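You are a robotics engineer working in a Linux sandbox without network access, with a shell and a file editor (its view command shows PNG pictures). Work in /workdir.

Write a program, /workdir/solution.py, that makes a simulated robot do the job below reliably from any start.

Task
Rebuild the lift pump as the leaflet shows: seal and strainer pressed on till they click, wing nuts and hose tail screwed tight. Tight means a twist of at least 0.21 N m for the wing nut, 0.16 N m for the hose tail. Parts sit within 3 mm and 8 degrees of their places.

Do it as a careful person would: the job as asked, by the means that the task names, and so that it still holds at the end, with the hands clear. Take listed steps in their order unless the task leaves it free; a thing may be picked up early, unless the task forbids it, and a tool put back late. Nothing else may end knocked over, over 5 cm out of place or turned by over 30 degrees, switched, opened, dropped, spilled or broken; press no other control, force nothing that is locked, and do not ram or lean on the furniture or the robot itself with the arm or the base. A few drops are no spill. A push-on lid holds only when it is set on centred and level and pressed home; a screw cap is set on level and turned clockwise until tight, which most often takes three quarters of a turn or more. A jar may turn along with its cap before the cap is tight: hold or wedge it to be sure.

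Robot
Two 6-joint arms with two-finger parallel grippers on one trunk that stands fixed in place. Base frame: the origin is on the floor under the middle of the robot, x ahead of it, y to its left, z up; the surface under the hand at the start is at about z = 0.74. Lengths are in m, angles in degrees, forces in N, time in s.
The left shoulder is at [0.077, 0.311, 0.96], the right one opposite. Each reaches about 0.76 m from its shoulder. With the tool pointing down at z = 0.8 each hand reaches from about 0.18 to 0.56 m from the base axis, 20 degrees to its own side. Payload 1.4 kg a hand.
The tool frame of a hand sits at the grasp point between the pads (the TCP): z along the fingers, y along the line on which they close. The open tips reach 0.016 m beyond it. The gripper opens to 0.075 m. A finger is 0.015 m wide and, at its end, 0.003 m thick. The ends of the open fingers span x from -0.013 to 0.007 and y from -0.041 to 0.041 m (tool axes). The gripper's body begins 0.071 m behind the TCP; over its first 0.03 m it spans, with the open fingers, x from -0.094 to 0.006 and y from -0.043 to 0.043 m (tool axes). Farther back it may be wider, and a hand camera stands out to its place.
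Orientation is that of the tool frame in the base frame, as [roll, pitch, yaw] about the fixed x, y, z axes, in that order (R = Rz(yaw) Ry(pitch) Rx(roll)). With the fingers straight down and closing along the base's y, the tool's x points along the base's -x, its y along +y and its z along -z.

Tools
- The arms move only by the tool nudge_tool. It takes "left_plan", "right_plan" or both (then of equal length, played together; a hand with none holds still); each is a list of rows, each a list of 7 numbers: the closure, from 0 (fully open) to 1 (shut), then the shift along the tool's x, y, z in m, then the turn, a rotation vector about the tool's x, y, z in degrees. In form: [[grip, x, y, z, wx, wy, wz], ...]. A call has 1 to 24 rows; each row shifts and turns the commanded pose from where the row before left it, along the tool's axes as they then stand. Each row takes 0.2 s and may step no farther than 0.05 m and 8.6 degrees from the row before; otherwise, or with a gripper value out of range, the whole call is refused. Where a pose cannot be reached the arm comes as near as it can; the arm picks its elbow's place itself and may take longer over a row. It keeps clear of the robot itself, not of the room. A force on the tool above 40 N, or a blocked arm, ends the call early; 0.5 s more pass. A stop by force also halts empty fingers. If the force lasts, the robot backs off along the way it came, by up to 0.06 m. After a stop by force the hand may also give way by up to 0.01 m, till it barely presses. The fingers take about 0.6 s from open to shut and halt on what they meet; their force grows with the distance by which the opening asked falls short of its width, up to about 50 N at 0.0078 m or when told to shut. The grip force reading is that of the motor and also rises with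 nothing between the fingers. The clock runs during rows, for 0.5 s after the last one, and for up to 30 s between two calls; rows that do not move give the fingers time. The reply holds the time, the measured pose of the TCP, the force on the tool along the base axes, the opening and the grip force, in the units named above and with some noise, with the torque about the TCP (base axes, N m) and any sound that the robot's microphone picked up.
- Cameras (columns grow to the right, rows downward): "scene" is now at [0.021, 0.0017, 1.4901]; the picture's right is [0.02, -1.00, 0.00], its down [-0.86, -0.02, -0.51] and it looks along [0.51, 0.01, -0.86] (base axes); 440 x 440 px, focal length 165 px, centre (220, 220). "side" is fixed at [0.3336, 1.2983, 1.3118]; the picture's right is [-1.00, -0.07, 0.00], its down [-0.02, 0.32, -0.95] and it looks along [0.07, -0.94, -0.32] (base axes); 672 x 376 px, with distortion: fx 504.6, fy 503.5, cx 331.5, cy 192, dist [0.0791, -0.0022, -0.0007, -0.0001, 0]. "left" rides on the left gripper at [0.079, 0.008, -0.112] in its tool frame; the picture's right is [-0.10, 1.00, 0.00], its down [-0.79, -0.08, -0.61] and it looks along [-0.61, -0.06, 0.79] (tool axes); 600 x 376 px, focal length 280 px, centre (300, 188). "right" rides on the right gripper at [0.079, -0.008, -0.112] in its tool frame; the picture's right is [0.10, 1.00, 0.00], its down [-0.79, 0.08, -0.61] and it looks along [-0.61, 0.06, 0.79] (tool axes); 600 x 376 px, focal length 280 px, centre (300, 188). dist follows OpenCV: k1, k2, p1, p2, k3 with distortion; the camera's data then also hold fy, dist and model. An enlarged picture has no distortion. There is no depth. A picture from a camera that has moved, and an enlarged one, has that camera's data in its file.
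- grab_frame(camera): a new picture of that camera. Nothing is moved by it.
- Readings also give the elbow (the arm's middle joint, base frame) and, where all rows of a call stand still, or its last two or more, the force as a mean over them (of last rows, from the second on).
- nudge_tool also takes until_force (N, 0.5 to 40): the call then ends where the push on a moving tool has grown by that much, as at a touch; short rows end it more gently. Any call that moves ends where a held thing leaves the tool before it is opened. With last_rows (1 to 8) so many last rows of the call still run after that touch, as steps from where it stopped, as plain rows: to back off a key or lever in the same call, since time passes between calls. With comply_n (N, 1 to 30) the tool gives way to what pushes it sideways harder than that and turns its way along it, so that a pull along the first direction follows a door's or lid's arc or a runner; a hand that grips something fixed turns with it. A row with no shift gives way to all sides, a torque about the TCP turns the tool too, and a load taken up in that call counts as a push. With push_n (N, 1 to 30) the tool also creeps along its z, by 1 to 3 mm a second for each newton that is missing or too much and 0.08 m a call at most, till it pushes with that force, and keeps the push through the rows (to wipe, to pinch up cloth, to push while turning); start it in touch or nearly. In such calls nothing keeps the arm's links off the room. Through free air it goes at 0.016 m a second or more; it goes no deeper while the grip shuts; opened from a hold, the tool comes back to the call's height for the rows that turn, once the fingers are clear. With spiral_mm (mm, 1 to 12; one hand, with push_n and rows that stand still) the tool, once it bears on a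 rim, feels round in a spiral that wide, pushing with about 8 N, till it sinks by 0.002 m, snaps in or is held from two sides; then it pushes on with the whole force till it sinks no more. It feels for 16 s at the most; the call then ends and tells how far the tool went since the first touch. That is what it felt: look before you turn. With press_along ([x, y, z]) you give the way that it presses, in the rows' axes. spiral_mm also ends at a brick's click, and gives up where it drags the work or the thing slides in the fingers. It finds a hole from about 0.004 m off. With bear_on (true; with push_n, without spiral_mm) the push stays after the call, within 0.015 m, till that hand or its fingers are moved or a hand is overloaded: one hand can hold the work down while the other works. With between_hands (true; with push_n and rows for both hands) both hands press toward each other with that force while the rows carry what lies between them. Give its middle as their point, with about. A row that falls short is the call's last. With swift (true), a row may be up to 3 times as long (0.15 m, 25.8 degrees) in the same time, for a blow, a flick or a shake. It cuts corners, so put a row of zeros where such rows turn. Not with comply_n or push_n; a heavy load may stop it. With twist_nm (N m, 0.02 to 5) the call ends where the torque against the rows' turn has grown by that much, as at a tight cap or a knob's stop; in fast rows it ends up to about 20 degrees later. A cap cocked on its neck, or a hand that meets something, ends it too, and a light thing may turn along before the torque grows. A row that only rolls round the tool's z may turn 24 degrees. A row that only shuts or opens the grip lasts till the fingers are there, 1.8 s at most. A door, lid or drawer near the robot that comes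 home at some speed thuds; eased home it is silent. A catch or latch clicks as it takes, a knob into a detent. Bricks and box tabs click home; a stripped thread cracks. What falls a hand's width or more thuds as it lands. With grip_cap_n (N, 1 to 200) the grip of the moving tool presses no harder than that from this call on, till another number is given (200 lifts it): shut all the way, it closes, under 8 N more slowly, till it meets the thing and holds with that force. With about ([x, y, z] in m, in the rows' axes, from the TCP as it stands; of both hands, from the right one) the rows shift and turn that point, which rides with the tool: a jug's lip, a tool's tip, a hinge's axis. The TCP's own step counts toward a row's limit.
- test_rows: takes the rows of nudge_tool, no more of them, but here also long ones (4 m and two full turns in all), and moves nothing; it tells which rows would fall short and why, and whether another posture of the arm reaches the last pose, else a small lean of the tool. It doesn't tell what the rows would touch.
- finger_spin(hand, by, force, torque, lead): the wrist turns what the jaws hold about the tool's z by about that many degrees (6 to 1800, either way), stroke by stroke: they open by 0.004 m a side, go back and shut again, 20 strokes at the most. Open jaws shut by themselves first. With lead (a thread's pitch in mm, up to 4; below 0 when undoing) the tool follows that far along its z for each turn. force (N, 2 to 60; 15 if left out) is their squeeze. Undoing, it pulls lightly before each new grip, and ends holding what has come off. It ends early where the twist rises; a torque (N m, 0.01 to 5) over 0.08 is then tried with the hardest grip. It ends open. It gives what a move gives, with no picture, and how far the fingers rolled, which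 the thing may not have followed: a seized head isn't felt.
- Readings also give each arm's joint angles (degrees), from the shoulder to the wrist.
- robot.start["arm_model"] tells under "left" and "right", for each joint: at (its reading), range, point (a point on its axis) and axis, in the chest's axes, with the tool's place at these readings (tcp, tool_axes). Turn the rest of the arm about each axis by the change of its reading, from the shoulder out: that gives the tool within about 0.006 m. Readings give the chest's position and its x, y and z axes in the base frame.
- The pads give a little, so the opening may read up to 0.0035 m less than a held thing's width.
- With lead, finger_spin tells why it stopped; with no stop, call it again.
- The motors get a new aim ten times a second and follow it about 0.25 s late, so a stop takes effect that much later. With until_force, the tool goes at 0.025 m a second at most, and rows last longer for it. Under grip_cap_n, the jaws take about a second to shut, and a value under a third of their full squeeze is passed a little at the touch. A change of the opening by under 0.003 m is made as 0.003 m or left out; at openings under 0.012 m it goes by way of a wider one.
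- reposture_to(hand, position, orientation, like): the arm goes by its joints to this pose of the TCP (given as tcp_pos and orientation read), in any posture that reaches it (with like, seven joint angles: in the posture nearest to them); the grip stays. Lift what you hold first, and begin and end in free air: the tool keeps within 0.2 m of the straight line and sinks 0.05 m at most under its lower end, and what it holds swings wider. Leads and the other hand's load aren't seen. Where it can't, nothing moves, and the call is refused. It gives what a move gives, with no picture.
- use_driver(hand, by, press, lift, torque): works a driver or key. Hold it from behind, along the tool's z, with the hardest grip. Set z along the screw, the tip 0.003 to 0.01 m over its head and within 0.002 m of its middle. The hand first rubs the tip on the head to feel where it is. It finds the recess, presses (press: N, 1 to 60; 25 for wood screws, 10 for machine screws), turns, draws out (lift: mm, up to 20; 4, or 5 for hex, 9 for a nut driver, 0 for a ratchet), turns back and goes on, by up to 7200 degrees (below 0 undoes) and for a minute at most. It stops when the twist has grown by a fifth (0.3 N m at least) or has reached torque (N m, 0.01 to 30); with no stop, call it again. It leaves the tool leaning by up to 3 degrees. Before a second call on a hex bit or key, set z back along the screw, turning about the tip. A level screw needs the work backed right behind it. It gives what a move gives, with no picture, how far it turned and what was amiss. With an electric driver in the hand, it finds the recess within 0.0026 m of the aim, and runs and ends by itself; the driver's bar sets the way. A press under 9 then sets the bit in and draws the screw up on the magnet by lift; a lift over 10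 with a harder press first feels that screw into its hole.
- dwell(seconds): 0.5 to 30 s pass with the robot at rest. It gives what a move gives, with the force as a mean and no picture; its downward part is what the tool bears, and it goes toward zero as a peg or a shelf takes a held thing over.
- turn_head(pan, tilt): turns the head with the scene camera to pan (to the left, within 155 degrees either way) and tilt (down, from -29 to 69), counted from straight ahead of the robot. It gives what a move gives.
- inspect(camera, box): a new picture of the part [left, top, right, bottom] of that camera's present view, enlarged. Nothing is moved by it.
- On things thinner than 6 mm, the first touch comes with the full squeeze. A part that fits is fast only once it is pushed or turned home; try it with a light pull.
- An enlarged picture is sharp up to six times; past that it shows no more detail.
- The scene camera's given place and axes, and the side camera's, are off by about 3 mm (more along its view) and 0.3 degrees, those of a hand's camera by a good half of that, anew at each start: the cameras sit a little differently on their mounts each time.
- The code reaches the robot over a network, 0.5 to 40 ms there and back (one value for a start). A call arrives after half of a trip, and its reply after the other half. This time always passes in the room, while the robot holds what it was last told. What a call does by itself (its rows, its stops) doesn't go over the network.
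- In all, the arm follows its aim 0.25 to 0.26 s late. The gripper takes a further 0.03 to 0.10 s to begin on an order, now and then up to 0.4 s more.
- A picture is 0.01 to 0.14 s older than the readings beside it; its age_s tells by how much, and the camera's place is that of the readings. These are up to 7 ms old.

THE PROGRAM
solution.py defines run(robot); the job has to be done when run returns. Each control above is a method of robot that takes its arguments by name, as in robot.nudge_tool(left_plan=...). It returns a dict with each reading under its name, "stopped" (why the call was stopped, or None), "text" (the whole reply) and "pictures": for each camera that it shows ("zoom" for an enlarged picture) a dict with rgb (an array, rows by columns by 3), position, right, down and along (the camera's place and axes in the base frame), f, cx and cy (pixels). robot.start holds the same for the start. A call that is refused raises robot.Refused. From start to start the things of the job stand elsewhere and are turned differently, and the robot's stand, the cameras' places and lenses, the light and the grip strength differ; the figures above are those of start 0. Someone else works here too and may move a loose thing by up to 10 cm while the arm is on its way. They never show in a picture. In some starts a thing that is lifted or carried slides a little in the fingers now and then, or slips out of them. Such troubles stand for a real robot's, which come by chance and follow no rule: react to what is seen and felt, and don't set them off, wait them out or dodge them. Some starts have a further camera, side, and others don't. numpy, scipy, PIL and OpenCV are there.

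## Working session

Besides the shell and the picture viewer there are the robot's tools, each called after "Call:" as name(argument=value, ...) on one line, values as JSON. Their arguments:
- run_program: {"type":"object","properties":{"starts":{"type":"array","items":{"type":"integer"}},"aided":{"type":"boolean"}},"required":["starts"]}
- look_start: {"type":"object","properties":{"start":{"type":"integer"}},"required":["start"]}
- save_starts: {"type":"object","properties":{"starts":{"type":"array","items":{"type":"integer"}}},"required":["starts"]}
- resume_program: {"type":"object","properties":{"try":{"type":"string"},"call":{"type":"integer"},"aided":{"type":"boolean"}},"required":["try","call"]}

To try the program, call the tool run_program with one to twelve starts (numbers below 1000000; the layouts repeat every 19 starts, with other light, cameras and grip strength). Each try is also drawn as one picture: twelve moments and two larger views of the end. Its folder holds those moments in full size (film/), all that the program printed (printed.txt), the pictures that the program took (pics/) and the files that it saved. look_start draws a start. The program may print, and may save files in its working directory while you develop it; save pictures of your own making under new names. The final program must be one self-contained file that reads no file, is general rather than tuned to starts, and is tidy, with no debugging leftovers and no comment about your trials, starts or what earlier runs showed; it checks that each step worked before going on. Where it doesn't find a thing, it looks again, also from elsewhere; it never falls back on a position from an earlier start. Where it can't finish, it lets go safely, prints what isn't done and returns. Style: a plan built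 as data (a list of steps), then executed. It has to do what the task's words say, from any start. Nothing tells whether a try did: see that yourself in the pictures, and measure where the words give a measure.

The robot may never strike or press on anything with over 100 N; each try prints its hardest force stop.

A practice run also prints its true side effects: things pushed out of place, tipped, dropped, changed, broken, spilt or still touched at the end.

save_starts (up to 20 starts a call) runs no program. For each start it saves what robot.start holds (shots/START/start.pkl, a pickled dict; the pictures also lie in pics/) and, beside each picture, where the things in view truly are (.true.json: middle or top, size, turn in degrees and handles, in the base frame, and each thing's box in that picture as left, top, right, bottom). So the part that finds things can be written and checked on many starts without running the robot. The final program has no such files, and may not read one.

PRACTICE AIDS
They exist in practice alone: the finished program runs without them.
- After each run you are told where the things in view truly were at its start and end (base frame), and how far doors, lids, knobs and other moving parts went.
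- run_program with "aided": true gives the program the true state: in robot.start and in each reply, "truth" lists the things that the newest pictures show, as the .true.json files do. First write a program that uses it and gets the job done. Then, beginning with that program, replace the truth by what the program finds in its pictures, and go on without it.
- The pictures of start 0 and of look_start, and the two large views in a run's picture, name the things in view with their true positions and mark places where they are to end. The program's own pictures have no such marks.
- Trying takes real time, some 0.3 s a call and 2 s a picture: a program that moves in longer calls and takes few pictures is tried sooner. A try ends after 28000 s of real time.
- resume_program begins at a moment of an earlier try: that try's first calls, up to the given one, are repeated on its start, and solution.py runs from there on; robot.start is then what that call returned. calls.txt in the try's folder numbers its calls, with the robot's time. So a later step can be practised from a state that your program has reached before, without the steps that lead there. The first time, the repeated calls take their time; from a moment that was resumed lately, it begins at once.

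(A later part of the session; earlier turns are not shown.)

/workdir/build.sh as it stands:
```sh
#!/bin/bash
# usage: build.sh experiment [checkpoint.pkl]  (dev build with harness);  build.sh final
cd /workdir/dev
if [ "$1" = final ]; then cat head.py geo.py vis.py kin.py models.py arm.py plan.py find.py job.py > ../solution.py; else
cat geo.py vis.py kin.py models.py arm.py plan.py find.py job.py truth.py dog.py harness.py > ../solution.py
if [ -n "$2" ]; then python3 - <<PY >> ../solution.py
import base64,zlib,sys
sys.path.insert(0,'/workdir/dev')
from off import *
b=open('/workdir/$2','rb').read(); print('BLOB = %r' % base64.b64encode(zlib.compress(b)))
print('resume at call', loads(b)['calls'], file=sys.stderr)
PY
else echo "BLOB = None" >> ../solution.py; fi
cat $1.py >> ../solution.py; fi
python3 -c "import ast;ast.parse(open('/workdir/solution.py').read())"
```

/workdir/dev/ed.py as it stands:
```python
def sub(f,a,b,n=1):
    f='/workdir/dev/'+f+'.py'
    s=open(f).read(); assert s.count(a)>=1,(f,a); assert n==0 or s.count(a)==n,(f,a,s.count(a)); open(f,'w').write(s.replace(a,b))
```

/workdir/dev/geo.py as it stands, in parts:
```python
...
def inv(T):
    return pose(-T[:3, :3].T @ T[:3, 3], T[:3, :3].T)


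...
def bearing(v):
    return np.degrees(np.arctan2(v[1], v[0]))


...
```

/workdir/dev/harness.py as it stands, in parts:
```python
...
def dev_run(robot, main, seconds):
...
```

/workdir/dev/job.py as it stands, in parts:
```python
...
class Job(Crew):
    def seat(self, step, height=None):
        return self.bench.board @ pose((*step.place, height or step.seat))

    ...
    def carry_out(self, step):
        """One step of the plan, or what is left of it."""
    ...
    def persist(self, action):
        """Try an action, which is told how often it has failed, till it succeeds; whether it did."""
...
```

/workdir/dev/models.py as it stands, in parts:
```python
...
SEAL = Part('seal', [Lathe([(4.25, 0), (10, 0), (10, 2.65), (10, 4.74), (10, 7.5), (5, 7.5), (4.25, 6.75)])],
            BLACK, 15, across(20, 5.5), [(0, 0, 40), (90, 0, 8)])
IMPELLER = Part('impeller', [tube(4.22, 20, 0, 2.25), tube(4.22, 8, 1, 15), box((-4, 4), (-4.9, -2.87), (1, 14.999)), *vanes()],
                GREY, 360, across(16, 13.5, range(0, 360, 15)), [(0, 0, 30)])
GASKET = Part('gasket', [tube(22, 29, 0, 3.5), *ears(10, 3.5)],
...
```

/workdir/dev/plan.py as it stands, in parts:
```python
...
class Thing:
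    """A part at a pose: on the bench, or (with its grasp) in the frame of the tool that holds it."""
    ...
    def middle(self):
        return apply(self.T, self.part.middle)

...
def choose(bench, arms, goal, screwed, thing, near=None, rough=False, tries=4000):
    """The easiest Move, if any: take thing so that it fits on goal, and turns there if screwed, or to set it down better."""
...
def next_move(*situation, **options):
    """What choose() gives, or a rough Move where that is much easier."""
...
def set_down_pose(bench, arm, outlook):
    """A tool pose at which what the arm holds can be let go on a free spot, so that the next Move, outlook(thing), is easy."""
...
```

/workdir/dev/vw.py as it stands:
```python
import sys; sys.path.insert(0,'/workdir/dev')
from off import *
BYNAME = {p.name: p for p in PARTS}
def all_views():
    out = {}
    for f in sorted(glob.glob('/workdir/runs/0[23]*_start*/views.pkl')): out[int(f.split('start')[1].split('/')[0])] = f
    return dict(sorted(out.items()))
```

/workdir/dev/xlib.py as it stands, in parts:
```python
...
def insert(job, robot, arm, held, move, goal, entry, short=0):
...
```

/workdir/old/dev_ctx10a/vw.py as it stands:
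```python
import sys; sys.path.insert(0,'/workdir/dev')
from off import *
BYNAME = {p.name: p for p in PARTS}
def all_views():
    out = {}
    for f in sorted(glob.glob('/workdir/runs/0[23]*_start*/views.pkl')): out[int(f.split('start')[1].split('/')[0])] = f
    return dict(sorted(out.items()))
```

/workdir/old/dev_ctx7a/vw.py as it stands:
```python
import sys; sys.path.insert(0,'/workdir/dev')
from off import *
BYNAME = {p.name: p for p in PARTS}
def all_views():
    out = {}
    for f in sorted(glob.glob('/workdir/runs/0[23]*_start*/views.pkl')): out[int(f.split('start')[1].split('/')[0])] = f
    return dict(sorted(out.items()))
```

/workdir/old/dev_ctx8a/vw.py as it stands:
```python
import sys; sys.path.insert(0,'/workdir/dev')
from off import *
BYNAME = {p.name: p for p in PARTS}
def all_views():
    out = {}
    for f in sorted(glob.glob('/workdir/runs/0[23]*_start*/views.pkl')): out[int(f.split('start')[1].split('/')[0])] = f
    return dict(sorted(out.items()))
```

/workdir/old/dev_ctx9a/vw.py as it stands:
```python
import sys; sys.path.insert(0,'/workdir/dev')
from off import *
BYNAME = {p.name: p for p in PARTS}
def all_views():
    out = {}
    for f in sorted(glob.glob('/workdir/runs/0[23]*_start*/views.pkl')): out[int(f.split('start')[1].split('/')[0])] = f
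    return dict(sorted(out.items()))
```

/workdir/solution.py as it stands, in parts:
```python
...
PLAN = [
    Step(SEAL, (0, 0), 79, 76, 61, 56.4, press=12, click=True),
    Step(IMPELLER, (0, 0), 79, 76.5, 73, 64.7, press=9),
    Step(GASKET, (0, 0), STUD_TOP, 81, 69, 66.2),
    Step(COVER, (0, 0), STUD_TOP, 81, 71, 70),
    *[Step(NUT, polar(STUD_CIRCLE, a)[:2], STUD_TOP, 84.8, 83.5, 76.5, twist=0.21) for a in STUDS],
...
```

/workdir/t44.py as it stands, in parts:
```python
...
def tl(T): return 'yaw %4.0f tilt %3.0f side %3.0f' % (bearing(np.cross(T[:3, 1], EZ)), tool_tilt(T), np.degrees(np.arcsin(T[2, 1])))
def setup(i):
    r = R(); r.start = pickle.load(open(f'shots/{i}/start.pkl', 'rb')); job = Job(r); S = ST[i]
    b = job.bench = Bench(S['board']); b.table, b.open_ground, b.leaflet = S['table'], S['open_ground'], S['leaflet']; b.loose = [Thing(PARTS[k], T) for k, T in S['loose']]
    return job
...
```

```bash
cd /workdir; grep -h -A1 "^  impeller" a.txt b.txt | grep -v "gasket\|--" ; grep -h "^  gasket\|^  strainer\|^  seal" a.txt b.txt | sort | cut -c1-100
```

```text
  impeller  [t0] l yaw  -42 tilt  10 side   0 w16+16 (0.0,3.5) c15 1.8s -> down tilt 30 lean 20 0.2s
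            [t0] r yaw  -73 tilt  30 side   0 w16+16 (0.0,2.5) c10 0.0s => yaw   75 tilt  30 side   0 0.0s
  impeller  [t0] l yaw  -14 tilt  20 side   0 w16+16 (3.0,3.0) c3 0.0s => yaw  -15 tilt  20 side   0 0.0s
  impeller  [t0] l yaw  -13 tilt  30 side   0 w16+16 (3.0,5.0) c4 0.0s => yaw  -15 tilt  30 side   0 0.0s
  impeller  [t0] l yaw  -13 tilt  30 side   0 w16+16 (3.0,5.0) c4 0.0s => yaw  -15 tilt  30 side   0 0.0s
  impeller  [t0] l yaw  -28 tilt  20 side  -0 w16+16 (3.0,3.0) c3 0.0s => yaw  -30 tilt  20 side   0 0.0s
  impeller  [t0] l yaw  -43 tilt  10 side  -0 w16+16 (0.0,3.5) c2 0.0s => yaw  -45 tilt  10 side  -0 0.0s
  impeller  [t0] l yaw  -43 tilt  10 side   0 w16+16 (0.0,3.5) c2 0.0s => yaw  -45 tilt  10 side   0 0.0s
  impeller  [t0] l yaw  -43 tilt  10 side   0 w16+16 (0.0,3.5) c2 0.0s => yaw  -45 tilt  10 side  -0 0.0s
  impeller  [t0] l yaw  -43 tilt  10 side   0 w16+16 (0.0,3.5) c2 0.0s => yaw  -45 tilt  10 side   0 0.0s
  impeller  [t0] l yaw  -13 tilt  30 side   0 w16+16 (3.0,5.0) c3 0.0s => yaw  -15 tilt  30 side   0 0.0s
  impeller  [t0] l yaw  -28 tilt  20 side  -0 w16+16 (3.0,3.0) c3 1.8s => yaw  -30 tilt  20 side   0 0.0s
  impeller  [t0] l yaw  -28 tilt  20 side   0 w16+16 (3.0,3.0) c3 0.0s => yaw  -30 tilt  20 side   0 0.0s
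  impeller  [t0] l yaw  -12 tilt  20 side   0 w16+16 (3.0,3.0) c3 0.0s => yaw  -15 tilt  20 side   0 0.0s
  impeller  [t0] l yaw  -43 tilt  10 side   0 w16+16 (0.0,3.5) c2 0.0s => yaw  -45 tilt  10 side   0 0.0s
  impeller  [t0] r yaw   47 tilt  30 side  -0 w16+16 (3.0,5.0) c4 0.0s => yaw   45 tilt  30 side   0 0.0s
  impeller  [t0] l yaw  -11 tilt  30 side   0 w16+16 (3.0,5.0) c4 0.0s => yaw  -15 tilt  30 side   0 0.0s
  impeller  [t0] l yaw  -43 tilt  10 side   0 w16+16 (0.0,3.5) c2 0.0s => yaw  -45 tilt  10 side   0 0.0s
  impeller  [t0] l yaw  -44 tilt  10 side   0 w16+16 (0.0,3.5) c2 0.0s => yaw  -45 tilt  10 side  -0 0.0s
  impeller  [t0] l yaw  -42 tilt  20 side   0 w16+16 (3.0,3.0) c3 0.0s => yaw  -45 tilt  20 side   0 0.0s
  gasket    [t0] l yaw  -10 tilt  10 side  -0 w16+16 (-3.0,3.5) c2 0.3s => yaw  -10 tilt  10 side   
  gasket    [t0] l yaw  -10 tilt  10 side  -0 w16+16 (-3.0,3.5) c2 0.3s => yaw  -10 tilt  10 side   
  gasket    [t0] l yaw  -30 tilt  10 side   0 w16+16 (-3.0,3.5) c2 0.4s => yaw  -30 tilt  10 side   
  gasket    [t0] l yaw  -30 tilt  10 side   0 w16+16 (-3.0,3.5) c2 0.4s => yaw  -30 tilt  10 side   
  gasket    [t0] l yaw  -30 tilt  10 side   0 w16+16 (-3.0,3.5) c2 0.5s => yaw  -30 tilt  10 side   
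  gasket    [t0] l yaw  -30 tilt  10 side   0 w16+16 (-3.0,3.5) c2 0.7s => yaw  -30 tilt  10 side   
  gasket    [t0] l yaw  -30 tilt  10 side   0 w16+16 (-3.0,3.5) c2 0.7s => yaw  -30 tilt  10 side   
  gasket    [t0] l yaw  -30 tilt  10 side   0 w16+16 (-3.0,3.5) c2 0.7s => yaw  -30 tilt  10 side   
  gasket    [t0] l yaw  -30 tilt  10 side   0 w16+16 (-3.0,3.5) c2 0.7s => yaw  -30 tilt  10 side   
  gasket    [t0] l yaw  -30 tilt  10 side   0 w16+16 (-3.0,3.5) c2 0.8s => yaw  -30 tilt  10 side   
  gasket    [t0] l yaw  -30 tilt  10 side   0 w16+16 (-3.0,3.5) c2 0.8s => yaw  -30 tilt  10 side   
  gasket    [t0] l yaw  -30 tilt  10 side   0 w16+16 (-3.0,3.5) c2 0.8s => yaw  -30 tilt  10 side  -
  gasket    [t0] l yaw  -30 tilt  10 side   0 w16+16 (-3.0,3.5) c3 0.8s => yaw  -30 tilt  10 side   
  gasket    [t0] l yaw  -30 tilt  20 side   0 w16+16 (-3.0,3.5) c3 0.2s => yaw  -30 tilt  20 side   
  gasket    [t0] l yaw  -30 tilt  20 side   0 w16+16 (-3.0,3.5) c3 0.2s => yaw  -30 tilt  20 side   
  gasket    [t0] l yaw  -30 tilt  20 side   0 w16+16 (-3.0,3.5) c3 0.3s => yaw  -30 tilt  20 side  -
  gasket    [t0] l yaw  -30 tilt  20 side   0 w16+16 (0.0,3.5) c3 0.8s => yaw  -30 tilt  20 side   0
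  gasket    [t0] l yaw  -30 tilt  20 side  -0 w16+16 (-3.0,3.5) c3 0.3s => yaw  -30 tilt  20 side  -
  gasket    [t0] l yaw  -30 tilt  20 side  -0 w16+16 (0.0,3.5) c3 0.4s => yaw  -30 tilt  20 side   0
  seal      [t0] l yaw  -15 tilt  20 side  -0 w20+16 (-1.0,5.0) c1 0.3s => yaw  -28 tilt  20 side   
  seal      [t0] l yaw  -15 tilt  30 side  -0 w20+16 (1.0,5.0) c2 0.3s => yaw  -30 tilt  30 side  -0
  seal      [t0] l yaw  -17 tilt  20 side   0 w20+16 (-1.0,5.0) c1 0.3s => yaw  -28 tilt  20 side   
  seal      [t0] l yaw  -30 tilt  20 side  -0 w20+16 (-1.0,5.0) c1 0.3s => yaw  -32 tilt  20 side   
  seal      [t0] l yaw  -30 tilt  20 side  -0 w20+16 (-1.0,5.0) c2 0.5s => yaw  -32 tilt  20 side   
  seal      [t0] l yaw  -33 tilt  20 side  -0 w20+16 (-1.0,5.0) c1 0.4s => yaw  -36 tilt  20 side  -
  seal      [t0] l yaw  -34 tilt  10 side   0 w20+16 (-2.0,7.0) c1 0.4s => yaw  -40 tilt  10 side  -
  seal      [t0] l yaw  -34 tilt  20 side  -0 w20+16 (-1.0,5.0) c1 0.5s => yaw  -36 tilt  20 side   
  seal      [t0] l yaw  -35 tilt  10 side   0 w20+16 (-2.0,7.0) c1 0.4s => yaw  -40 tilt  10 side  -
  seal      [t0] l yaw  -35 tilt  10 side  -0 w20+16 (-2.0,7.0) c1 0.4s => yaw  -40 tilt  10 side   
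  seal      [t0] l yaw  -42 tilt  10 side  -0 w20+16 (-2.0,7.0) c1 0.4s => yaw  -44 tilt  10 side   
  seal      [t0] r yaw   33 tilt  20 side   0 w20+16 (1.0,5.0) c2 1.4s => yaw   44 tilt  20 side  -0
  seal      [t0] r yaw   35 tilt  20 side   0 w20+16 (1.0,5.0) c3 1.8s => yaw   44 tilt  20 side   0
  seal      [t0] r yaw   40 tilt  10 side   0 w20+16 (-1.0,5.0) c3 3.2s => yaw   48 tilt  10 side   
  seal      [t0] r yaw   43 tilt  20 side   0 w20+16 (-1.0,5.0) c2 0.3s => yaw   32 tilt  20 side   
  seal      [t0] r yaw   47 tilt  20 side   0 w20+16 (-1.0,5.0) c1 0.3s => yaw   32 tilt  20 side   
  seal      [t0] r yaw   48 tilt  20 side   0 w20+16 (-1.0,5.0) c2 0.4s => yaw   32 tilt  20 side   
  seal      [t0] r yaw   58 tilt  20 side   0 w20+16 (-1.0,5.0) c1 0.6s => yaw   36 tilt  20 side   
  seal      [t0] r yaw   65 tilt  10 side   0 w20+16 (-2.0,7.0) c1 0.6s => yaw   38 tilt  10 side   
  strainer  [t0] l yaw  -16 tilt  10 side  -0 w34+16 (-3.0,3.5) c3 0.2s => yaw  -40 tilt  10 side  -
  strainer  [t0] l yaw  -27 tilt  20 side  -0 w34+16 (-1.0,5.0) c2 0.1s => yaw  -28 tilt  20 side   
  strainer  [t0] l yaw  -35 tilt  20 side   0 w34+16 (-1.0,5.0) c1 0.1s => yaw  -36 tilt  20 side  -
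  strainer  [t0] l yaw  -46 tilt  20 side   0 w34+16 (-1.0,5.0) c1 0.1s => yaw  -40 tilt  20 side  -
  strainer  [t0] l yaw  -86 tilt  20 side   0 w34+16 (-1.0,5.0) c1 0.1s => yaw  -40 tilt  20 side   
  strainer  [t0] r yaw    1 tilt  20 side  -0 w34+16 (-1.0,5.0) c2 0.1s => yaw   32 tilt  20 side   
  strainer  [t0] r yaw   12 tilt  40 side  -0 w34+16 (1.0,5.0) c4 0.1s => yaw   40 tilt  40 side   0
  strainer  [t0] r yaw   17 tilt  20 side   0 w34+16 (-1.0,5.0) c2 0.1s => yaw   32 tilt  20 side   
  strainer  [t0] r yaw   18 tilt -10 side  -0 w34+16 (-4.5,5.5) c6 0.8s => yaw  148 tilt -10 side  -
  strainer  [t0] r yaw   60 tilt  30 side  -0 w34+16 (-3.0,3.5) c4 0.3s => yaw   36 tilt  30 side   
  strainer  [t0] r yaw   71 tilt  20 side   0 w34+16 (-1.0,5.0) c1 0.1s => yaw   48 tilt  20 side   
  strainer  [t0] r yaw  -29 tilt  20 side   0 w34+16 (-1.0,5.0) c1 0.1s => yaw   38 tilt  20 side   
  strainer  [t180] l yaw  -60 tilt  50 side   0 w34+16 (0.0,3.5) c41 0.6s -> down tilt -35 lean 95 0
  strainer  [t180] r yaw   29 tilt  50 side  -0 w34+16 (0.0,3.5) c41 1.7s -> down tilt -35 lean 95 3
  strainer  [t1] l yaw  -45 tilt  40 side   1 w34+16 (1.0,5.0) c4 0.1s => yaw  -38 tilt  40 side  -0
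  strainer  [t1] r yaw   18 tilt  30 side   1 w34+16 (0.0,3.5) c3 0.1s => yaw   40 tilt  30 side   0
  strainer  [t1] r yaw  -74 tilt  21 side   1 w34+16 (-1.0,5.0) c2 0.2s => yaw   36 tilt  20 side   
  strainer  [t2] r yaw    1 tilt  32 side  -0 w34+16 (-3.0,3.5) c3 0.2s => yaw   36 tilt  30 side   
  strainer  [t2] r yaw   15 tilt  22 side  -1 w34+16 (-1.0,5.0) c1 0.1s => yaw   44 tilt  20 side  -
```

```bash
cd /workdir; export OMP_NUM_THREADS=1; python3 - <<'E'
import sys; sys.path.insert(0,'dev')
from ed import *
sub('models', "range(0, 360, 15)), [(0, 0, 30)])", "range(0, 360, 15)), [(0, 0, 15)])")
E
python3 t44.py 0 | head -8; cat dev/x20.py
```

```text
== 0 [502.  21.]
  seal      [t0] l yaw  -30 tilt  20 side  -0 w20+16 (-1.0,5.0) c2 0.5s => yaw  -32 tilt  20 side   0 0.0s
  impeller  [t0] l yaw  -42 tilt  10 side   0 w16+16 (0.0,3.5) c15 1.7s -> down tilt 30 lean 20 0.1s
            [t0] r yaw  -73 tilt  30 side   0 w16+16 (0.0,2.5) c10 0.0s => yaw   75 tilt  30 side   0 0.0s
  gasket    [t0] l yaw  -30 tilt  20 side   0 w16+16 (0.0,3.5) c3 0.8s => yaw  -30 tilt  20 side   0 0.0s
  cover     [t13] r yaw   29 tilt  42 side  -5 w28+16 (-1.0,5.0) c4 0.7s => yaw   45 tilt  30 side   0 0.0s
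  wing nut  [t84] r yaw  -55 tilt -34 side  13 w29+16 (-4.5,5.5) c12 0.6s => yaw  102 tilt  50 side   0 0.1s
  wing nut  [t90] r yaw   48 tilt  35 side  -0 w27+16 (3.0,3.0) c39 1.7s -> down tilt 35 lean 90 2.1s
def main(job):
    b = job.bench
    for arm, y in ((job.arms[1], -95), (job.arms[0], 90)):
        P = apply(b.board, (-30, y, 0))
        for tilt in (0, -15, -25, -35, 15, 30, 45, 55):
            best = None
            for yaw in range(-180, 180, 10):
                T = tool_pose(P, yaw, tilt)
                T = shifted(T, (BOARD_TOP - apply(T, hand_balls(40)[:, :3])[hand_balls(40)[:, 3] < 0.5, 2].min()) * EZ)
                c = b.effort(arm, T)
                if np.isfinite(c) and (best is None or c < best[0]) and b.clearance(arm, hand_balls(40), shifted(T, 6 * EZ)) > 3.5: best = c, T
            if not best: log('none', tilt); continue
            T = best[1]
            arm.grip(40)
            job.travel(arm, shifted(T, 40 * EZ))
            job.sight_kit(arm, wide=True)
            arm.glide(shifted(T, 10 * EZ), step=8)
            job.sight_kit(arm, wide=True)
            out = []
            for d in (10, 4, 4, 4):
                arm.lower(d)
                out.append('%.1f/%.1f/%.1fN' % (arm.tool(arm.aim)[2, 3] - T[2, 3], arm.tool()[2, 3] - T[2, 3], job.robot.last[arm.hand + '_wrist_force'][2]))
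            log('TOUCH', arm.hand, tilt, 'tcp over board %.1f' % (T[2, 3] - BOARD_TOP), 'real tilt %.1f' % tool_tilt(arm.tool()), *out)
            arm.relax(); job.rise(arm)
def run(robot): dev_run(robot, main, 1500)
```

```bash
cd /workdir; export OMP_NUM_THREADS=1; cat > t66.py <<'E'
from t44 import *
job = setup(0); b = job.bench
b.built.append(Thing(SEAL, job.seat(PLAN[0]))); b.loose=[t for t in b.loose if t.part is not SEAL]
step = PLAN[1]; thing=[t for t in b.loose if t.part is IMPELLER][0]; goal=job.seat(step, step.release)
print(thing.middle, bearing(thing.T[:3,0]), bearing(goal[:3,0]))
m = next_move(b, job.arms, goal, False, thing); arm=m.arm
print(tl(m.start), m.cost, m.direct)
arm.held = Thing(IMPELLER, inv(m.grasp.T), m.grasp); b.loose.remove(thing)
def outlook(t):
    mv = choose(b, job.arms, goal, False, t, tries=200)
    print(t.middle.round(), '%.0f' % bearing(t.T[:3,0]), mv and (mv.arm.hand, tl(mv.start), mv.direct, round(mv.cost,1), mv.grasp.spot)); return mv
T = set_down_pose(b, arm, outlook); print(tl(T), T[:3,3])
E
python3 t66.py
```

```text
[427.98 201.14 768.51] -177.47975648032863 -0.13613322504757785
yaw  -42 tilt  10 side   0 14.50568345258337 False
[ 475. -100.  762.] 62 ('right', 'yaw   92 tilt  30 side   0', np.True_, np.float64(5.3), array([ 3,  0, 13]))
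[ 450. -125.  762.] 152 ('right', 'yaw   47 tilt  10 side  -0', np.False_, np.float64(14.5), array([ 0. ,  0. , 12.5]))
[ 450. -125.  762.] -178 ('right', 'yaw   17 tilt  10 side   0', np.False_, np.float64(14.4), array([ 0. ,  0. , 12.5]))
[ 475. -100.  762.] -148 ('right', 'yaw  -73 tilt  30 side   0', np.True_, np.float64(10.1), array([ 0. ,  0. , 13.5]))
yaw  -13 tilt  30 side   0 [466.92 -98.11 784.35]
```

```bash
cd /workdir; python3 - <<'E'
import sys; sys.path.insert(0,'dev')
from ed import *
sub('models', "range(0, 360, 15)), [(0, 0, 15)])\nGASKET", "range(0, 360, 15)), [(0, 0, 20)])\nGASKET")
E
cat > dev/x22.py <<'E'
TRIES = 4
def main(job):
    going = job.persist(job.get_ready)
    while going and len(job.todo) > 8:
        going = job.persist(lambda failures: job.carry_out(job.todo[0]))
    print('left', len(job.todo))
def run(robot): dev_run(robot, main, 1800)
E
./build.sh x22
```

```text
(no output)
```

Call:
run_program(starts=[0,2,3,5,72,8,13,18])

```text
start 0: the program ran to its end; ended at 149 s after 117 calls; force stops 0; side effects: none; picture: runs/035_start0/film.png
truly, at the start (base frame, m): pump impeller middle [0.42, 0.2, 0.769], turned -90.0 degrees; pump gasket middle [0.53, 0.184, 0.764], turned -90.0 degrees; pump cover middle [0.346, -0.003, 0.761], turned 7.0 degrees; valve poppet middle [0.463, 0.265, 0.773], turned -56.0 degrees; shaft seal middle [0.42, 0.135, 0.765], turned -90.0 degrees; wing nut middle [0.634, -0.166, 0.746], turned 55.0 degrees; wing nut middle [0.576, -0.045, 0.761], turned -156.0 degrees; wing nut middle [0.373, -0.25, 0.761], turned 33.0 degrees; inlet strainer middle [0.566, -0.254, 0.765], turned 16.0 degrees; hose tail middle [0.355, 0.33, 0.758], turned 46.0 degrees; pump motor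 middle [0.495, 0.03, 0.797], turned -90.0 degrees; lift pump kit board middle [0.495, 0.02, 0.753], turned -90.0 degrees
truly, at the end (base frame, m): pump impeller middle [0.495, 0.02, 0.826], turned -93.0 degrees; pump gasket middle [0.53, 0.184, 0.764], turned -90.0 degrees; pump cover middle [0.346, -0.003, 0.761], turned 7.0 degrees; valve poppet middle [0.463, 0.265, 0.773], turned -56.0 degrees; shaft seal middle [0.495, 0.02, 0.814], turned -98.0 degrees; wing nut middle [0.634, -0.166, 0.746], turned 55.0 degrees; wing nut middle [0.574, -0.046, 0.761], turned -156.0 degrees; wing nut middle [0.356, -0.218, 0.746], turned -162.0 degrees; inlet strainer middle [0.566, -0.254, 0.765], turned 16.0 degrees; hose tail middle [0.355, 0.33, 0.758], turned 46.0 degrees; pump motor middle [0.495, 0.03, 0.797], turned -90.0 degrees; lift pump kit board middle [0.495, 0.02, 0.753], turned -90.0 degrees; lift pump leaflet middle [0.769, 0.009, 0.873], turned -91.0 degrees; orange t-shirt middle [0.634, -0.422, 0.777], its own corners (two of the hem, then the upper outer ends) [[0.562, -0.421, 0.741], [0.633, -0.408, 0.742], [0.686, -0.511, 0.741], [0.585, -0.348, 0.742]], the middle of its top edge [0.723, -0.433, 0.745], 18% lying open
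left 8

start 2: the program ran to its end; ended at 166 s after 125 calls; force stops 0; side effects: none; picture: runs/035_start2/film.png
truly, at the start (base frame, m): pump impeller middle [0.42, 0.15, 0.769], turned -90.0 degrees; pump gasket middle [0.53, 0.134, 0.764], turned -90.0 degrees; pump cover middle [0.367, -0.227, 0.766], turned 114.0 degrees; valve poppet middle [0.519, 0.246, 0.773], turned -74.0 degrees; shaft seal middle [0.42, 0.085, 0.765], turned -90.0 degrees; wing nut middle [0.325, 0.088, 0.747], turned -122.0 degrees; wing nut middle [0.442, -0.339, 0.747], turned 68.0 degrees; wing nut middle [0.32, -0.054, 0.747], turned 82.0 degrees; inlet strainer middle [0.46, -0.215, 0.765], turned 76.0 degrees; hose tail middle [0.421, 0.287, 0.758], turned -1.0 degrees; pump motor middle [0.495, -0.02, 0.797], turned -90.0 degrees; lift pump kit board middle [0.495, -0.03, 0.753], turned -90.0 degrees
truly, at the end (base frame, m): pump impeller middle [0.495, -0.03, 0.826], turned -95.0 degrees; pump gasket middle [0.53, 0.134, 0.764], turned -90.0 degrees; pump cover middle [0.367, -0.227, 0.766], turned 114.0 degrees; valve poppet middle [0.519, 0.246, 0.773], turned -74.0 degrees; shaft seal middle [0.495, -0.03, 0.814], turned -107.0 degrees; wing nut middle [0.325, 0.088, 0.747], turned -122.0 degrees; wing nut middle [0.442, -0.339, 0.747], turned 68.0 degrees; wing nut middle [0.32, -0.054, 0.747], turned 82.0 degrees; inlet strainer middle [0.46, -0.215, 0.765], turned 76.0 degrees; hose tail middle [0.421, 0.287, 0.758], turned -1.0 degrees; pump motor middle [0.495, -0.02, 0.797], turned -90.0 degrees; lift pump kit board middle [0.495, -0.03, 0.753], turned -90.0 degrees; lift pump leaflet middle [0.766, -0.064, 0.873], turned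 -81.0 degrees; orange t-shirt middle [0.634, -0.472, 0.777], its own corners (two of the hem, then the upper outer ends) [[0.562, -0.471, 0.741], [0.633, -0.458, 0.742], [0.686, -0.561, 0.741], [0.585, -0.398, 0.742]], the middle of its top edge [0.723, -0.483, 0.745], 18% lying open
left 8

start 3: the program ran to its end; ended at 159 s after 120 calls; force stops 0; side effects: none; picture: runs/035_start3/film.png
truly, at the start (base frame, m): pump impeller middle [0.42, 0.15, 0.769], turned -90.0 degrees; pump gasket middle [0.53, 0.134, 0.764], turned -90.0 degrees; pump cover middle [0.33, -0.041, 0.757], turned -136.0 degrees; valve poppet middle [0.343, 0.207, 0.759], turned 71.0 degrees; shaft seal middle [0.42, 0.085, 0.765], turned -90.0 degrees; wing nut middle [0.631, -0.098, 0.749], turned -103.0 degrees; wing nut middle [0.539, -0.344, 0.747], turned -11.0 degrees; wing nut middle [0.451, -0.258, 0.761], turned 142.0 degrees; inlet strainer middle [0.582, -0.241, 0.765], turned 124.0 degrees; hose tail middle [0.641, 0.225, 0.758], turned 81.0 degrees; pump motor middle [0.495, -0.02, 0.797], turned -90.0 degrees; lift pump kit board middle [0.495, -0.03, 0.753], turned -90.0 degrees
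truly, at the end (base frame, m): pump impeller middle [0.495, -0.03, 0.826], turned -93.0 degrees; pump gasket middle [0.53, 0.134, 0.764], turned -90.0 degrees; pump cover middle [0.33, -0.041, 0.757], turned -136.0 degrees; valve poppet middle [0.343, 0.207, 0.759], turned 71.0 degrees; shaft seal middle [0.495, -0.03, 0.814], turned -115.0 degrees; wing nut middle [0.631, -0.098, 0.749], turned -103.0 degrees; wing nut middle [0.539, -0.344, 0.747], turned -11.0 degrees; wing nut middle [0.453, -0.259, 0.761], turned 142.0 degrees; inlet strainer middle [0.582, -0.241, 0.765], turned 124.0 degrees; hose tail middle [0.641, 0.225, 0.758], turned 81.0 degrees; pump motor middle [0.495, -0.02, 0.797], turned -90.0 degrees; lift pump kit board middle [0.495, -0.03, 0.753], turned -90.0 degrees; lift pump leaflet middle [0.788, -0.067, 0.873], turned -82.0 degrees; orange t-shirt middle [0.634, -0.472, 0.777], its own corners (two of the hem, then the upper outer ends) [[0.562, -0.471, 0.741], [0.633, -0.458, 0.742], [0.686, -0.561, 0.741], [0.585, -0.398, 0.742]], the middle of its top edge [0.723, -0.483, 0.745], 18% lying open
left 8

start 5: the program ran to its end; ended at 149 s after 114 calls; force stops 0; side effects: none; picture: runs/035_start5/film.png
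truly, at the start (base frame, m): pump impeller middle [0.32, 0.2, 0.769], turned -90.0 degrees; pump gasket middle [0.43, 0.184, 0.764], turned -90.0 degrees; pump cover middle [0.332, -0.224, 0.766], turned -43.0 degrees; valve poppet middle [0.244, 0.236, 0.759], turned -81.0 degrees; shaft seal middle [0.32, 0.135, 0.765], turned -90.0 degrees; wing nut middle [0.242, -0.118, 0.747], turned -136.0 degrees; wing nut middle [0.5, -0.057, 0.761], turned 166.0 degrees; wing nut middle [0.28, -0.071, 0.761], turned -131.0 degrees; inlet strainer middle [0.489, 0.061, 0.765], turned -13.0 degrees; hose tail middle [0.512, 0.251, 0.772], turned 131.0 degrees; pump motor middle [0.395, 0.03, 0.797], turned -90.0 degrees; lift pump kit board middle [0.395, 0.02, 0.753], turned -90.0 degrees; lift pump leaflet middle [0.662, -0.006, 0.873], turned -94.0 degrees
truly, at the end (base frame, m): pump impeller middle [0.395, 0.02, 0.826], turned -92.0 degrees; pump gasket middle [0.43, 0.184, 0.764], turned -90.0 degrees; pump cover middle [0.332, -0.224, 0.766], turned -43.0 degrees; valve poppet middle [0.244, 0.236, 0.759], turned -81.0 degrees; shaft seal middle [0.395, 0.02, 0.814], turned -95.0 degrees; wing nut middle [0.242, -0.118, 0.747], turned -136.0 degrees; wing nut middle [0.502, -0.057, 0.761], turned 166.0 degrees; wing nut middle [0.282, -0.069, 0.761], turned -131.0 degrees; inlet strainer middle [0.489, 0.061, 0.765], turned -13.0 degrees; hose tail middle [0.512, 0.251, 0.772], turned 131.0 degrees; pump motor middle [0.395, 0.03, 0.797], turned -90.0 degrees; lift pump kit board middle [0.395, 0.02, 0.753], turned -90.0 degrees; lift pump leaflet middle [0.662, -0.006, 0.873], turned -94.0 degrees; orange t-shirt middle [0.534, -0.422, 0.777], its own corners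 (two of the hem, then the upper outer ends) [[0.462, -0.421, 0.741], [0.533, -0.408, 0.742], [0.586, -0.511, 0.741], [0.485, -0.348, 0.742]], the middle of its top edge [0.623, -0.433, 0.745], 18% lying open
left 8

start 72: the program ran to its end; ended at 142 s after 112 calls; force stops 0; side effects: none; picture: runs/035_start72/film.png
truly, at the start (base frame, m): pump impeller middle [0.47, 0.2, 0.769], turned -90.0 degrees; pump gasket middle [0.58, 0.184, 0.764], turned -90.0 degrees; pump cover middle [0.392, -0.032, 0.757], turned 78.0 degrees; valve poppet middle [0.654, 0.324, 0.759], turned -160.0 degrees; shaft seal middle [0.47, 0.135, 0.765], turned -90.0 degrees; wing nut middle [0.404, -0.141, 0.747], turned -18.0 degrees; wing nut middle [0.63, -0.249, 0.761], turned -76.0 degrees; wing nut middle [0.501, -0.201, 0.761], turned -112.0 degrees; inlet strainer middle [0.361, -0.229, 0.751], turned 104.0 degrees; hose tail middle [0.618, 0.268, 0.772], turned 111.0 degrees; pump motor middle [0.545, 0.03, 0.797], turned -90.0 degrees; lift pump kit board middle [0.545, 0.02, 0.753], turned -90.0 degrees
truly, at the end (base frame, m): pump impeller middle [0.545, 0.02, 0.826], turned -93.0 degrees; pump gasket middle [0.58, 0.184, 0.764], turned -90.0 degrees; pump cover middle [0.392, -0.032, 0.757], turned 78.0 degrees; valve poppet middle [0.654, 0.324, 0.759], turned -160.0 degrees; shaft seal middle [0.545, 0.02, 0.814], turned -101.0 degrees; wing nut middle [0.404, -0.141, 0.747], turned -18.0 degrees; wing nut middle [0.629, -0.247, 0.761], turned -77.0 degrees; wing nut middle [0.502, -0.199, 0.761], turned -112.0 degrees; inlet strainer middle [0.361, -0.229, 0.751], turned 104.0 degrees; hose tail middle [0.618, 0.268,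 0.772], turned 111.0 degrees; pump motor middle [0.545, 0.03, 0.797], turned -90.0 degrees; lift pump kit board middle [0.545, 0.02, 0.753], turned -90.0 degrees; lift pump leaflet middle [0.835, -0.035, 0.873], turned -104.0 degrees; orange t-shirt middle [0.684, -0.422, 0.777], its own corners (two of the hem, then the upper outer ends) [[0.612, -0.421, 0.741], [0.683, -0.408, 0.742], [0.736, -0.511, 0.741], [0.635, -0.348, 0.742]], the middle of its top edge [0.773, -0.433, 0.745], 18% lying open
left 8

start 8: the program ran to its end; ended at 141 s after 114 calls; force stops 0; side effects: none; picture: runs/035_start8/film.png
truly, at the start (base frame, m): pump impeller middle [0.32, 0.2, 0.769], turned -90.0 degrees; pump gasket middle [0.43, 0.184, 0.764], turned -90.0 degrees; pump cover middle [0.394, -0.115, 0.766], turned -88.0 degrees; valve poppet middle [0.243, 0.292, 0.759], turned -168.0 degrees; shaft seal middle [0.32, 0.135, 0.765], turned -90.0 degrees; wing nut middle [0.252, 0.193, 0.747], turned 56.0 degrees; wing nut middle [0.338, -0.268, 0.761], turned -153.0 degrees; wing nut middle [0.506, -0.055, 0.761], turned 180.0 degrees; inlet strainer middle [0.246, -0.225, 0.751], turned 101.0 degrees; hose tail middle [0.346, 0.331, 0.763], turned 8.0 degrees; pump motor middle [0.395, 0.03, 0.797], turned -90.0 degrees; lift pump kit board middle [0.395, 0.02, 0.753], turned -90.0 degrees; orange t-shirt middle [0.534, -0.422, 0.777], its own corners (two of the hem, then the upper outer ends) [[0.462, -0.421, 0.741], [0.533, -0.408, 0.742], [0.586, -0.511, 0.741], [0.485, -0.348, 0.742]], the middle of its top edge [0.623, -0.433, 0.745], 18% lying open
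truly, at the end (base frame, m): pump impeller middle [0.395, 0.02, 0.826], turned -91.0 degrees; pump gasket middle [0.43, 0.184, 0.764], turned -90.0 degrees; pump cover middle [0.394, -0.115, 0.766], turned -88.0 degrees; valve poppet middle [0.243, 0.292, 0.759], turned -168.0 degrees; shaft seal middle [0.395, 0.02, 0.814], turned -107.0 degrees; wing nut middle [0.252, 0.193, 0.747], turned 56.0 degrees; wing nut middle [0.34, -0.266, 0.761], turned -153.0 degrees; wing nut middle [0.504, -0.055, 0.761], turned 180.0 degrees; inlet strainer middle [0.246, -0.225, 0.751], turned 101.0 degrees; hose tail middle [0.347, 0.331, 0.763], turned 8.0 degrees; pump motor middle [0.395, 0.03, 0.797], turned -90.0 degrees; lift pump kit board middle [0.395, 0.02, 0.753], turned -90.0 degrees; lift pump leaflet middle [0.684, -0.013, 0.873], turned -97.0 degrees; orange t-shirt middle [0.534, -0.422, 0.777], its own corners (two of the hem, then the upper outer ends) [[0.462, -0.421, 0.741], [0.533, -0.408, 0.742], [0.586, -0.511, 0.741], [0.485, -0.348, 0.742]], the middle of its top edge [0.623, -0.433, 0.745], 18% lying open
left 8

start 13: the program ran to its end; ended at 155 s after 117 calls; force stops 0; side effects: none; picture: runs/035_start13/film.png
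truly, at the start (base frame, m): pump impeller middle [0.32, 0.2, 0.769], turned -90.0 degrees; pump gasket middle [0.43, 0.184, 0.764], turned -90.0 degrees; pump cover middle [0.248, -0.141, 0.761], turned -7.0 degrees; valve poppet middle [0.251, 0.322, 0.759], turned 6.0 degrees; shaft seal middle [0.32, 0.135, 0.765], turned -90.0 degrees; wing nut middle [0.238, -0.223, 0.747], turned -112.0 degrees; wing nut middle [0.471, -0.304, 0.747], turned 168.0 degrees; wing nut middle [0.285, -0.291, 0.747], turned -179.0 degrees; inlet strainer middle [0.504, -0.252, 0.765], turned 60.0 degrees; hose tail middle [0.477, 0.265, 0.772], turned 177.0 degrees; pump motor middle [0.395, 0.03, 0.797], turned -90.0 degrees; lift pump kit board middle [0.395, 0.02, 0.753], turned -90.0 degrees; orange t-shirt middle [0.534, -0.422, 0.777], its own corners (two of the hem, then the upper outer ends) [[0.462, -0.421, 0.741], [0.533, -0.408, 0.742], [0.586, -0.511, 0.741], [0.485, -0.348, 0.742]], the middle of its top edge [0.623, -0.433, 0.745], 18% lying open; lift pump leaflet middle [0.679, -0.025, 0.873], turned -90.0 degrees
truly, at the end (base frame, m): pump impeller middle [0.395, 0.02, 0.826], turned -91.0 degrees; pump gasket middle [0.43, 0.184, 0.764], turned -90.0 degrees; pump cover middle [0.248, -0.141, 0.761], turned -7.0 degrees; valve poppet middle [0.251, 0.322, 0.759], turned 6.0 degrees; shaft seal middle [0.395, 0.02, 0.814], turned -96.0 degrees; wing nut middle [0.238, -0.223, 0.747], turned -112.0 degrees; wing nut middle [0.471, -0.304, 0.747], turned 168.0 degrees; wing nut middle [0.285, -0.291, 0.747], turned -179.0 degrees; inlet strainer middle [0.504, -0.252, 0.765], turned 60.0 degrees; hose tail middle [0.477, 0.265, 0.772], turned 177.0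 degrees; pump motor middle [0.395, 0.03, 0.797], turned -90.0 degrees; lift pump kit board middle [0.395, 0.02, 0.753], turned -90.0 degrees; lift pump leaflet middle [0.679, -0.025, 0.873], turned -90.0 degrees; orange t-shirt middle [0.534, -0.422, 0.777], its own corners (two of the hem, then the upper outer ends) [[0.462, -0.421, 0.741], [0.533, -0.408, 0.742], [0.586, -0.511, 0.741], [0.485, -0.348, 0.742]], the middle of its top edge [0.623, -0.433, 0.745], 18% lying open
left 8

start 18: the program ran to its end; ended at 145 s after 113 calls; force stops 0; side effects: none; picture: runs/035_start18/film.png
truly, at the start (base frame, m): pump impeller middle [0.32, 0.15, 0.769], turned -90.0 degrees; pump gasket middle [0.43, 0.134, 0.764], turned -90.0 degrees; pump cover middle [0.414, -0.236, 0.766], turned -16.0 degrees; valve poppet middle [0.516, 0.253, 0.773], turned 147.0 degrees; shaft seal middle [0.32, 0.085, 0.765], turned -90.0 degrees; wing nut middle [0.242, -0.194, 0.747], turned 171.0 degrees; wing nut middle [0.297, 0.01, 0.761], turned 27.0 degrees; wing nut middle [0.248, -0.129, 0.747], turned -167.0 degrees; inlet strainer middle [0.308, -0.353, 0.751], turned 41.0 degrees; hose tail middle [0.331, 0.244, 0.772], turned -14.0 degrees; pump motor middle [0.395, -0.02, 0.797], turned -90.0 degrees; lift pump kit board middle [0.395, -0.03, 0.753], turned -90.0 degrees; orange t-shirt middle [0.534, -0.472, 0.777], its own corners (two of the hem, then the upper outer ends) [[0.462, -0.471, 0.741], [0.533, -0.458, 0.742], [0.586, -0.561, 0.741], [0.485, -0.398, 0.742]], the middle of its top edge [0.623, -0.483, 0.745], 18% lying open; lift pump leaflet middle [0.662, -0.093, 0.873], turned -91.0 degrees
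truly, at the end (base frame, m): pump impeller middle [0.395, -0.03, 0.826], turned -91.0 degrees; pump gasket middle [0.43, 0.134, 0.764], turned -90.0 degrees; pump cover middle [0.414, -0.236, 0.766], turned -16.0 degrees; valve poppet middle [0.516, 0.253, 0.773], turned 147.0 degrees; shaft seal middle [0.395, -0.03, 0.814], turned -102.0 degrees; wing nut middle [0.242, -0.194, 0.747], turned 171.0 degrees; wing nut middle [0.299, 0.011, 0.761], turned 27.0 degrees; wing nut middle [0.248, -0.129, 0.747], turned -167.0 degrees; inlet strainer middle [0.308, -0.353, 0.751], turned 41.0 degrees; hose tail middle [0.331, 0.244, 0.772], turned -14.0 degrees; pump motor middle [0.395, -0.02, 0.797], turned -90.0 degrees; lift pump kit board middle [0.395, -0.03, 0.753], turned -90.0 degrees; lift pump leaflet middle [0.662, -0.093, 0.873], turned -91.0 degrees; orange t-shirt middle [0.534, -0.472, 0.777], its own corners (two of the hem, then the upper outer ends) [[0.462, -0.471, 0.741], [0.533, -0.458, 0.742], [0.586, -0.561, 0.741], [0.485, -0.398, 0.742]], the middle of its top edge [0.623, -0.483, 0.745], 18% lying open
left 8
```

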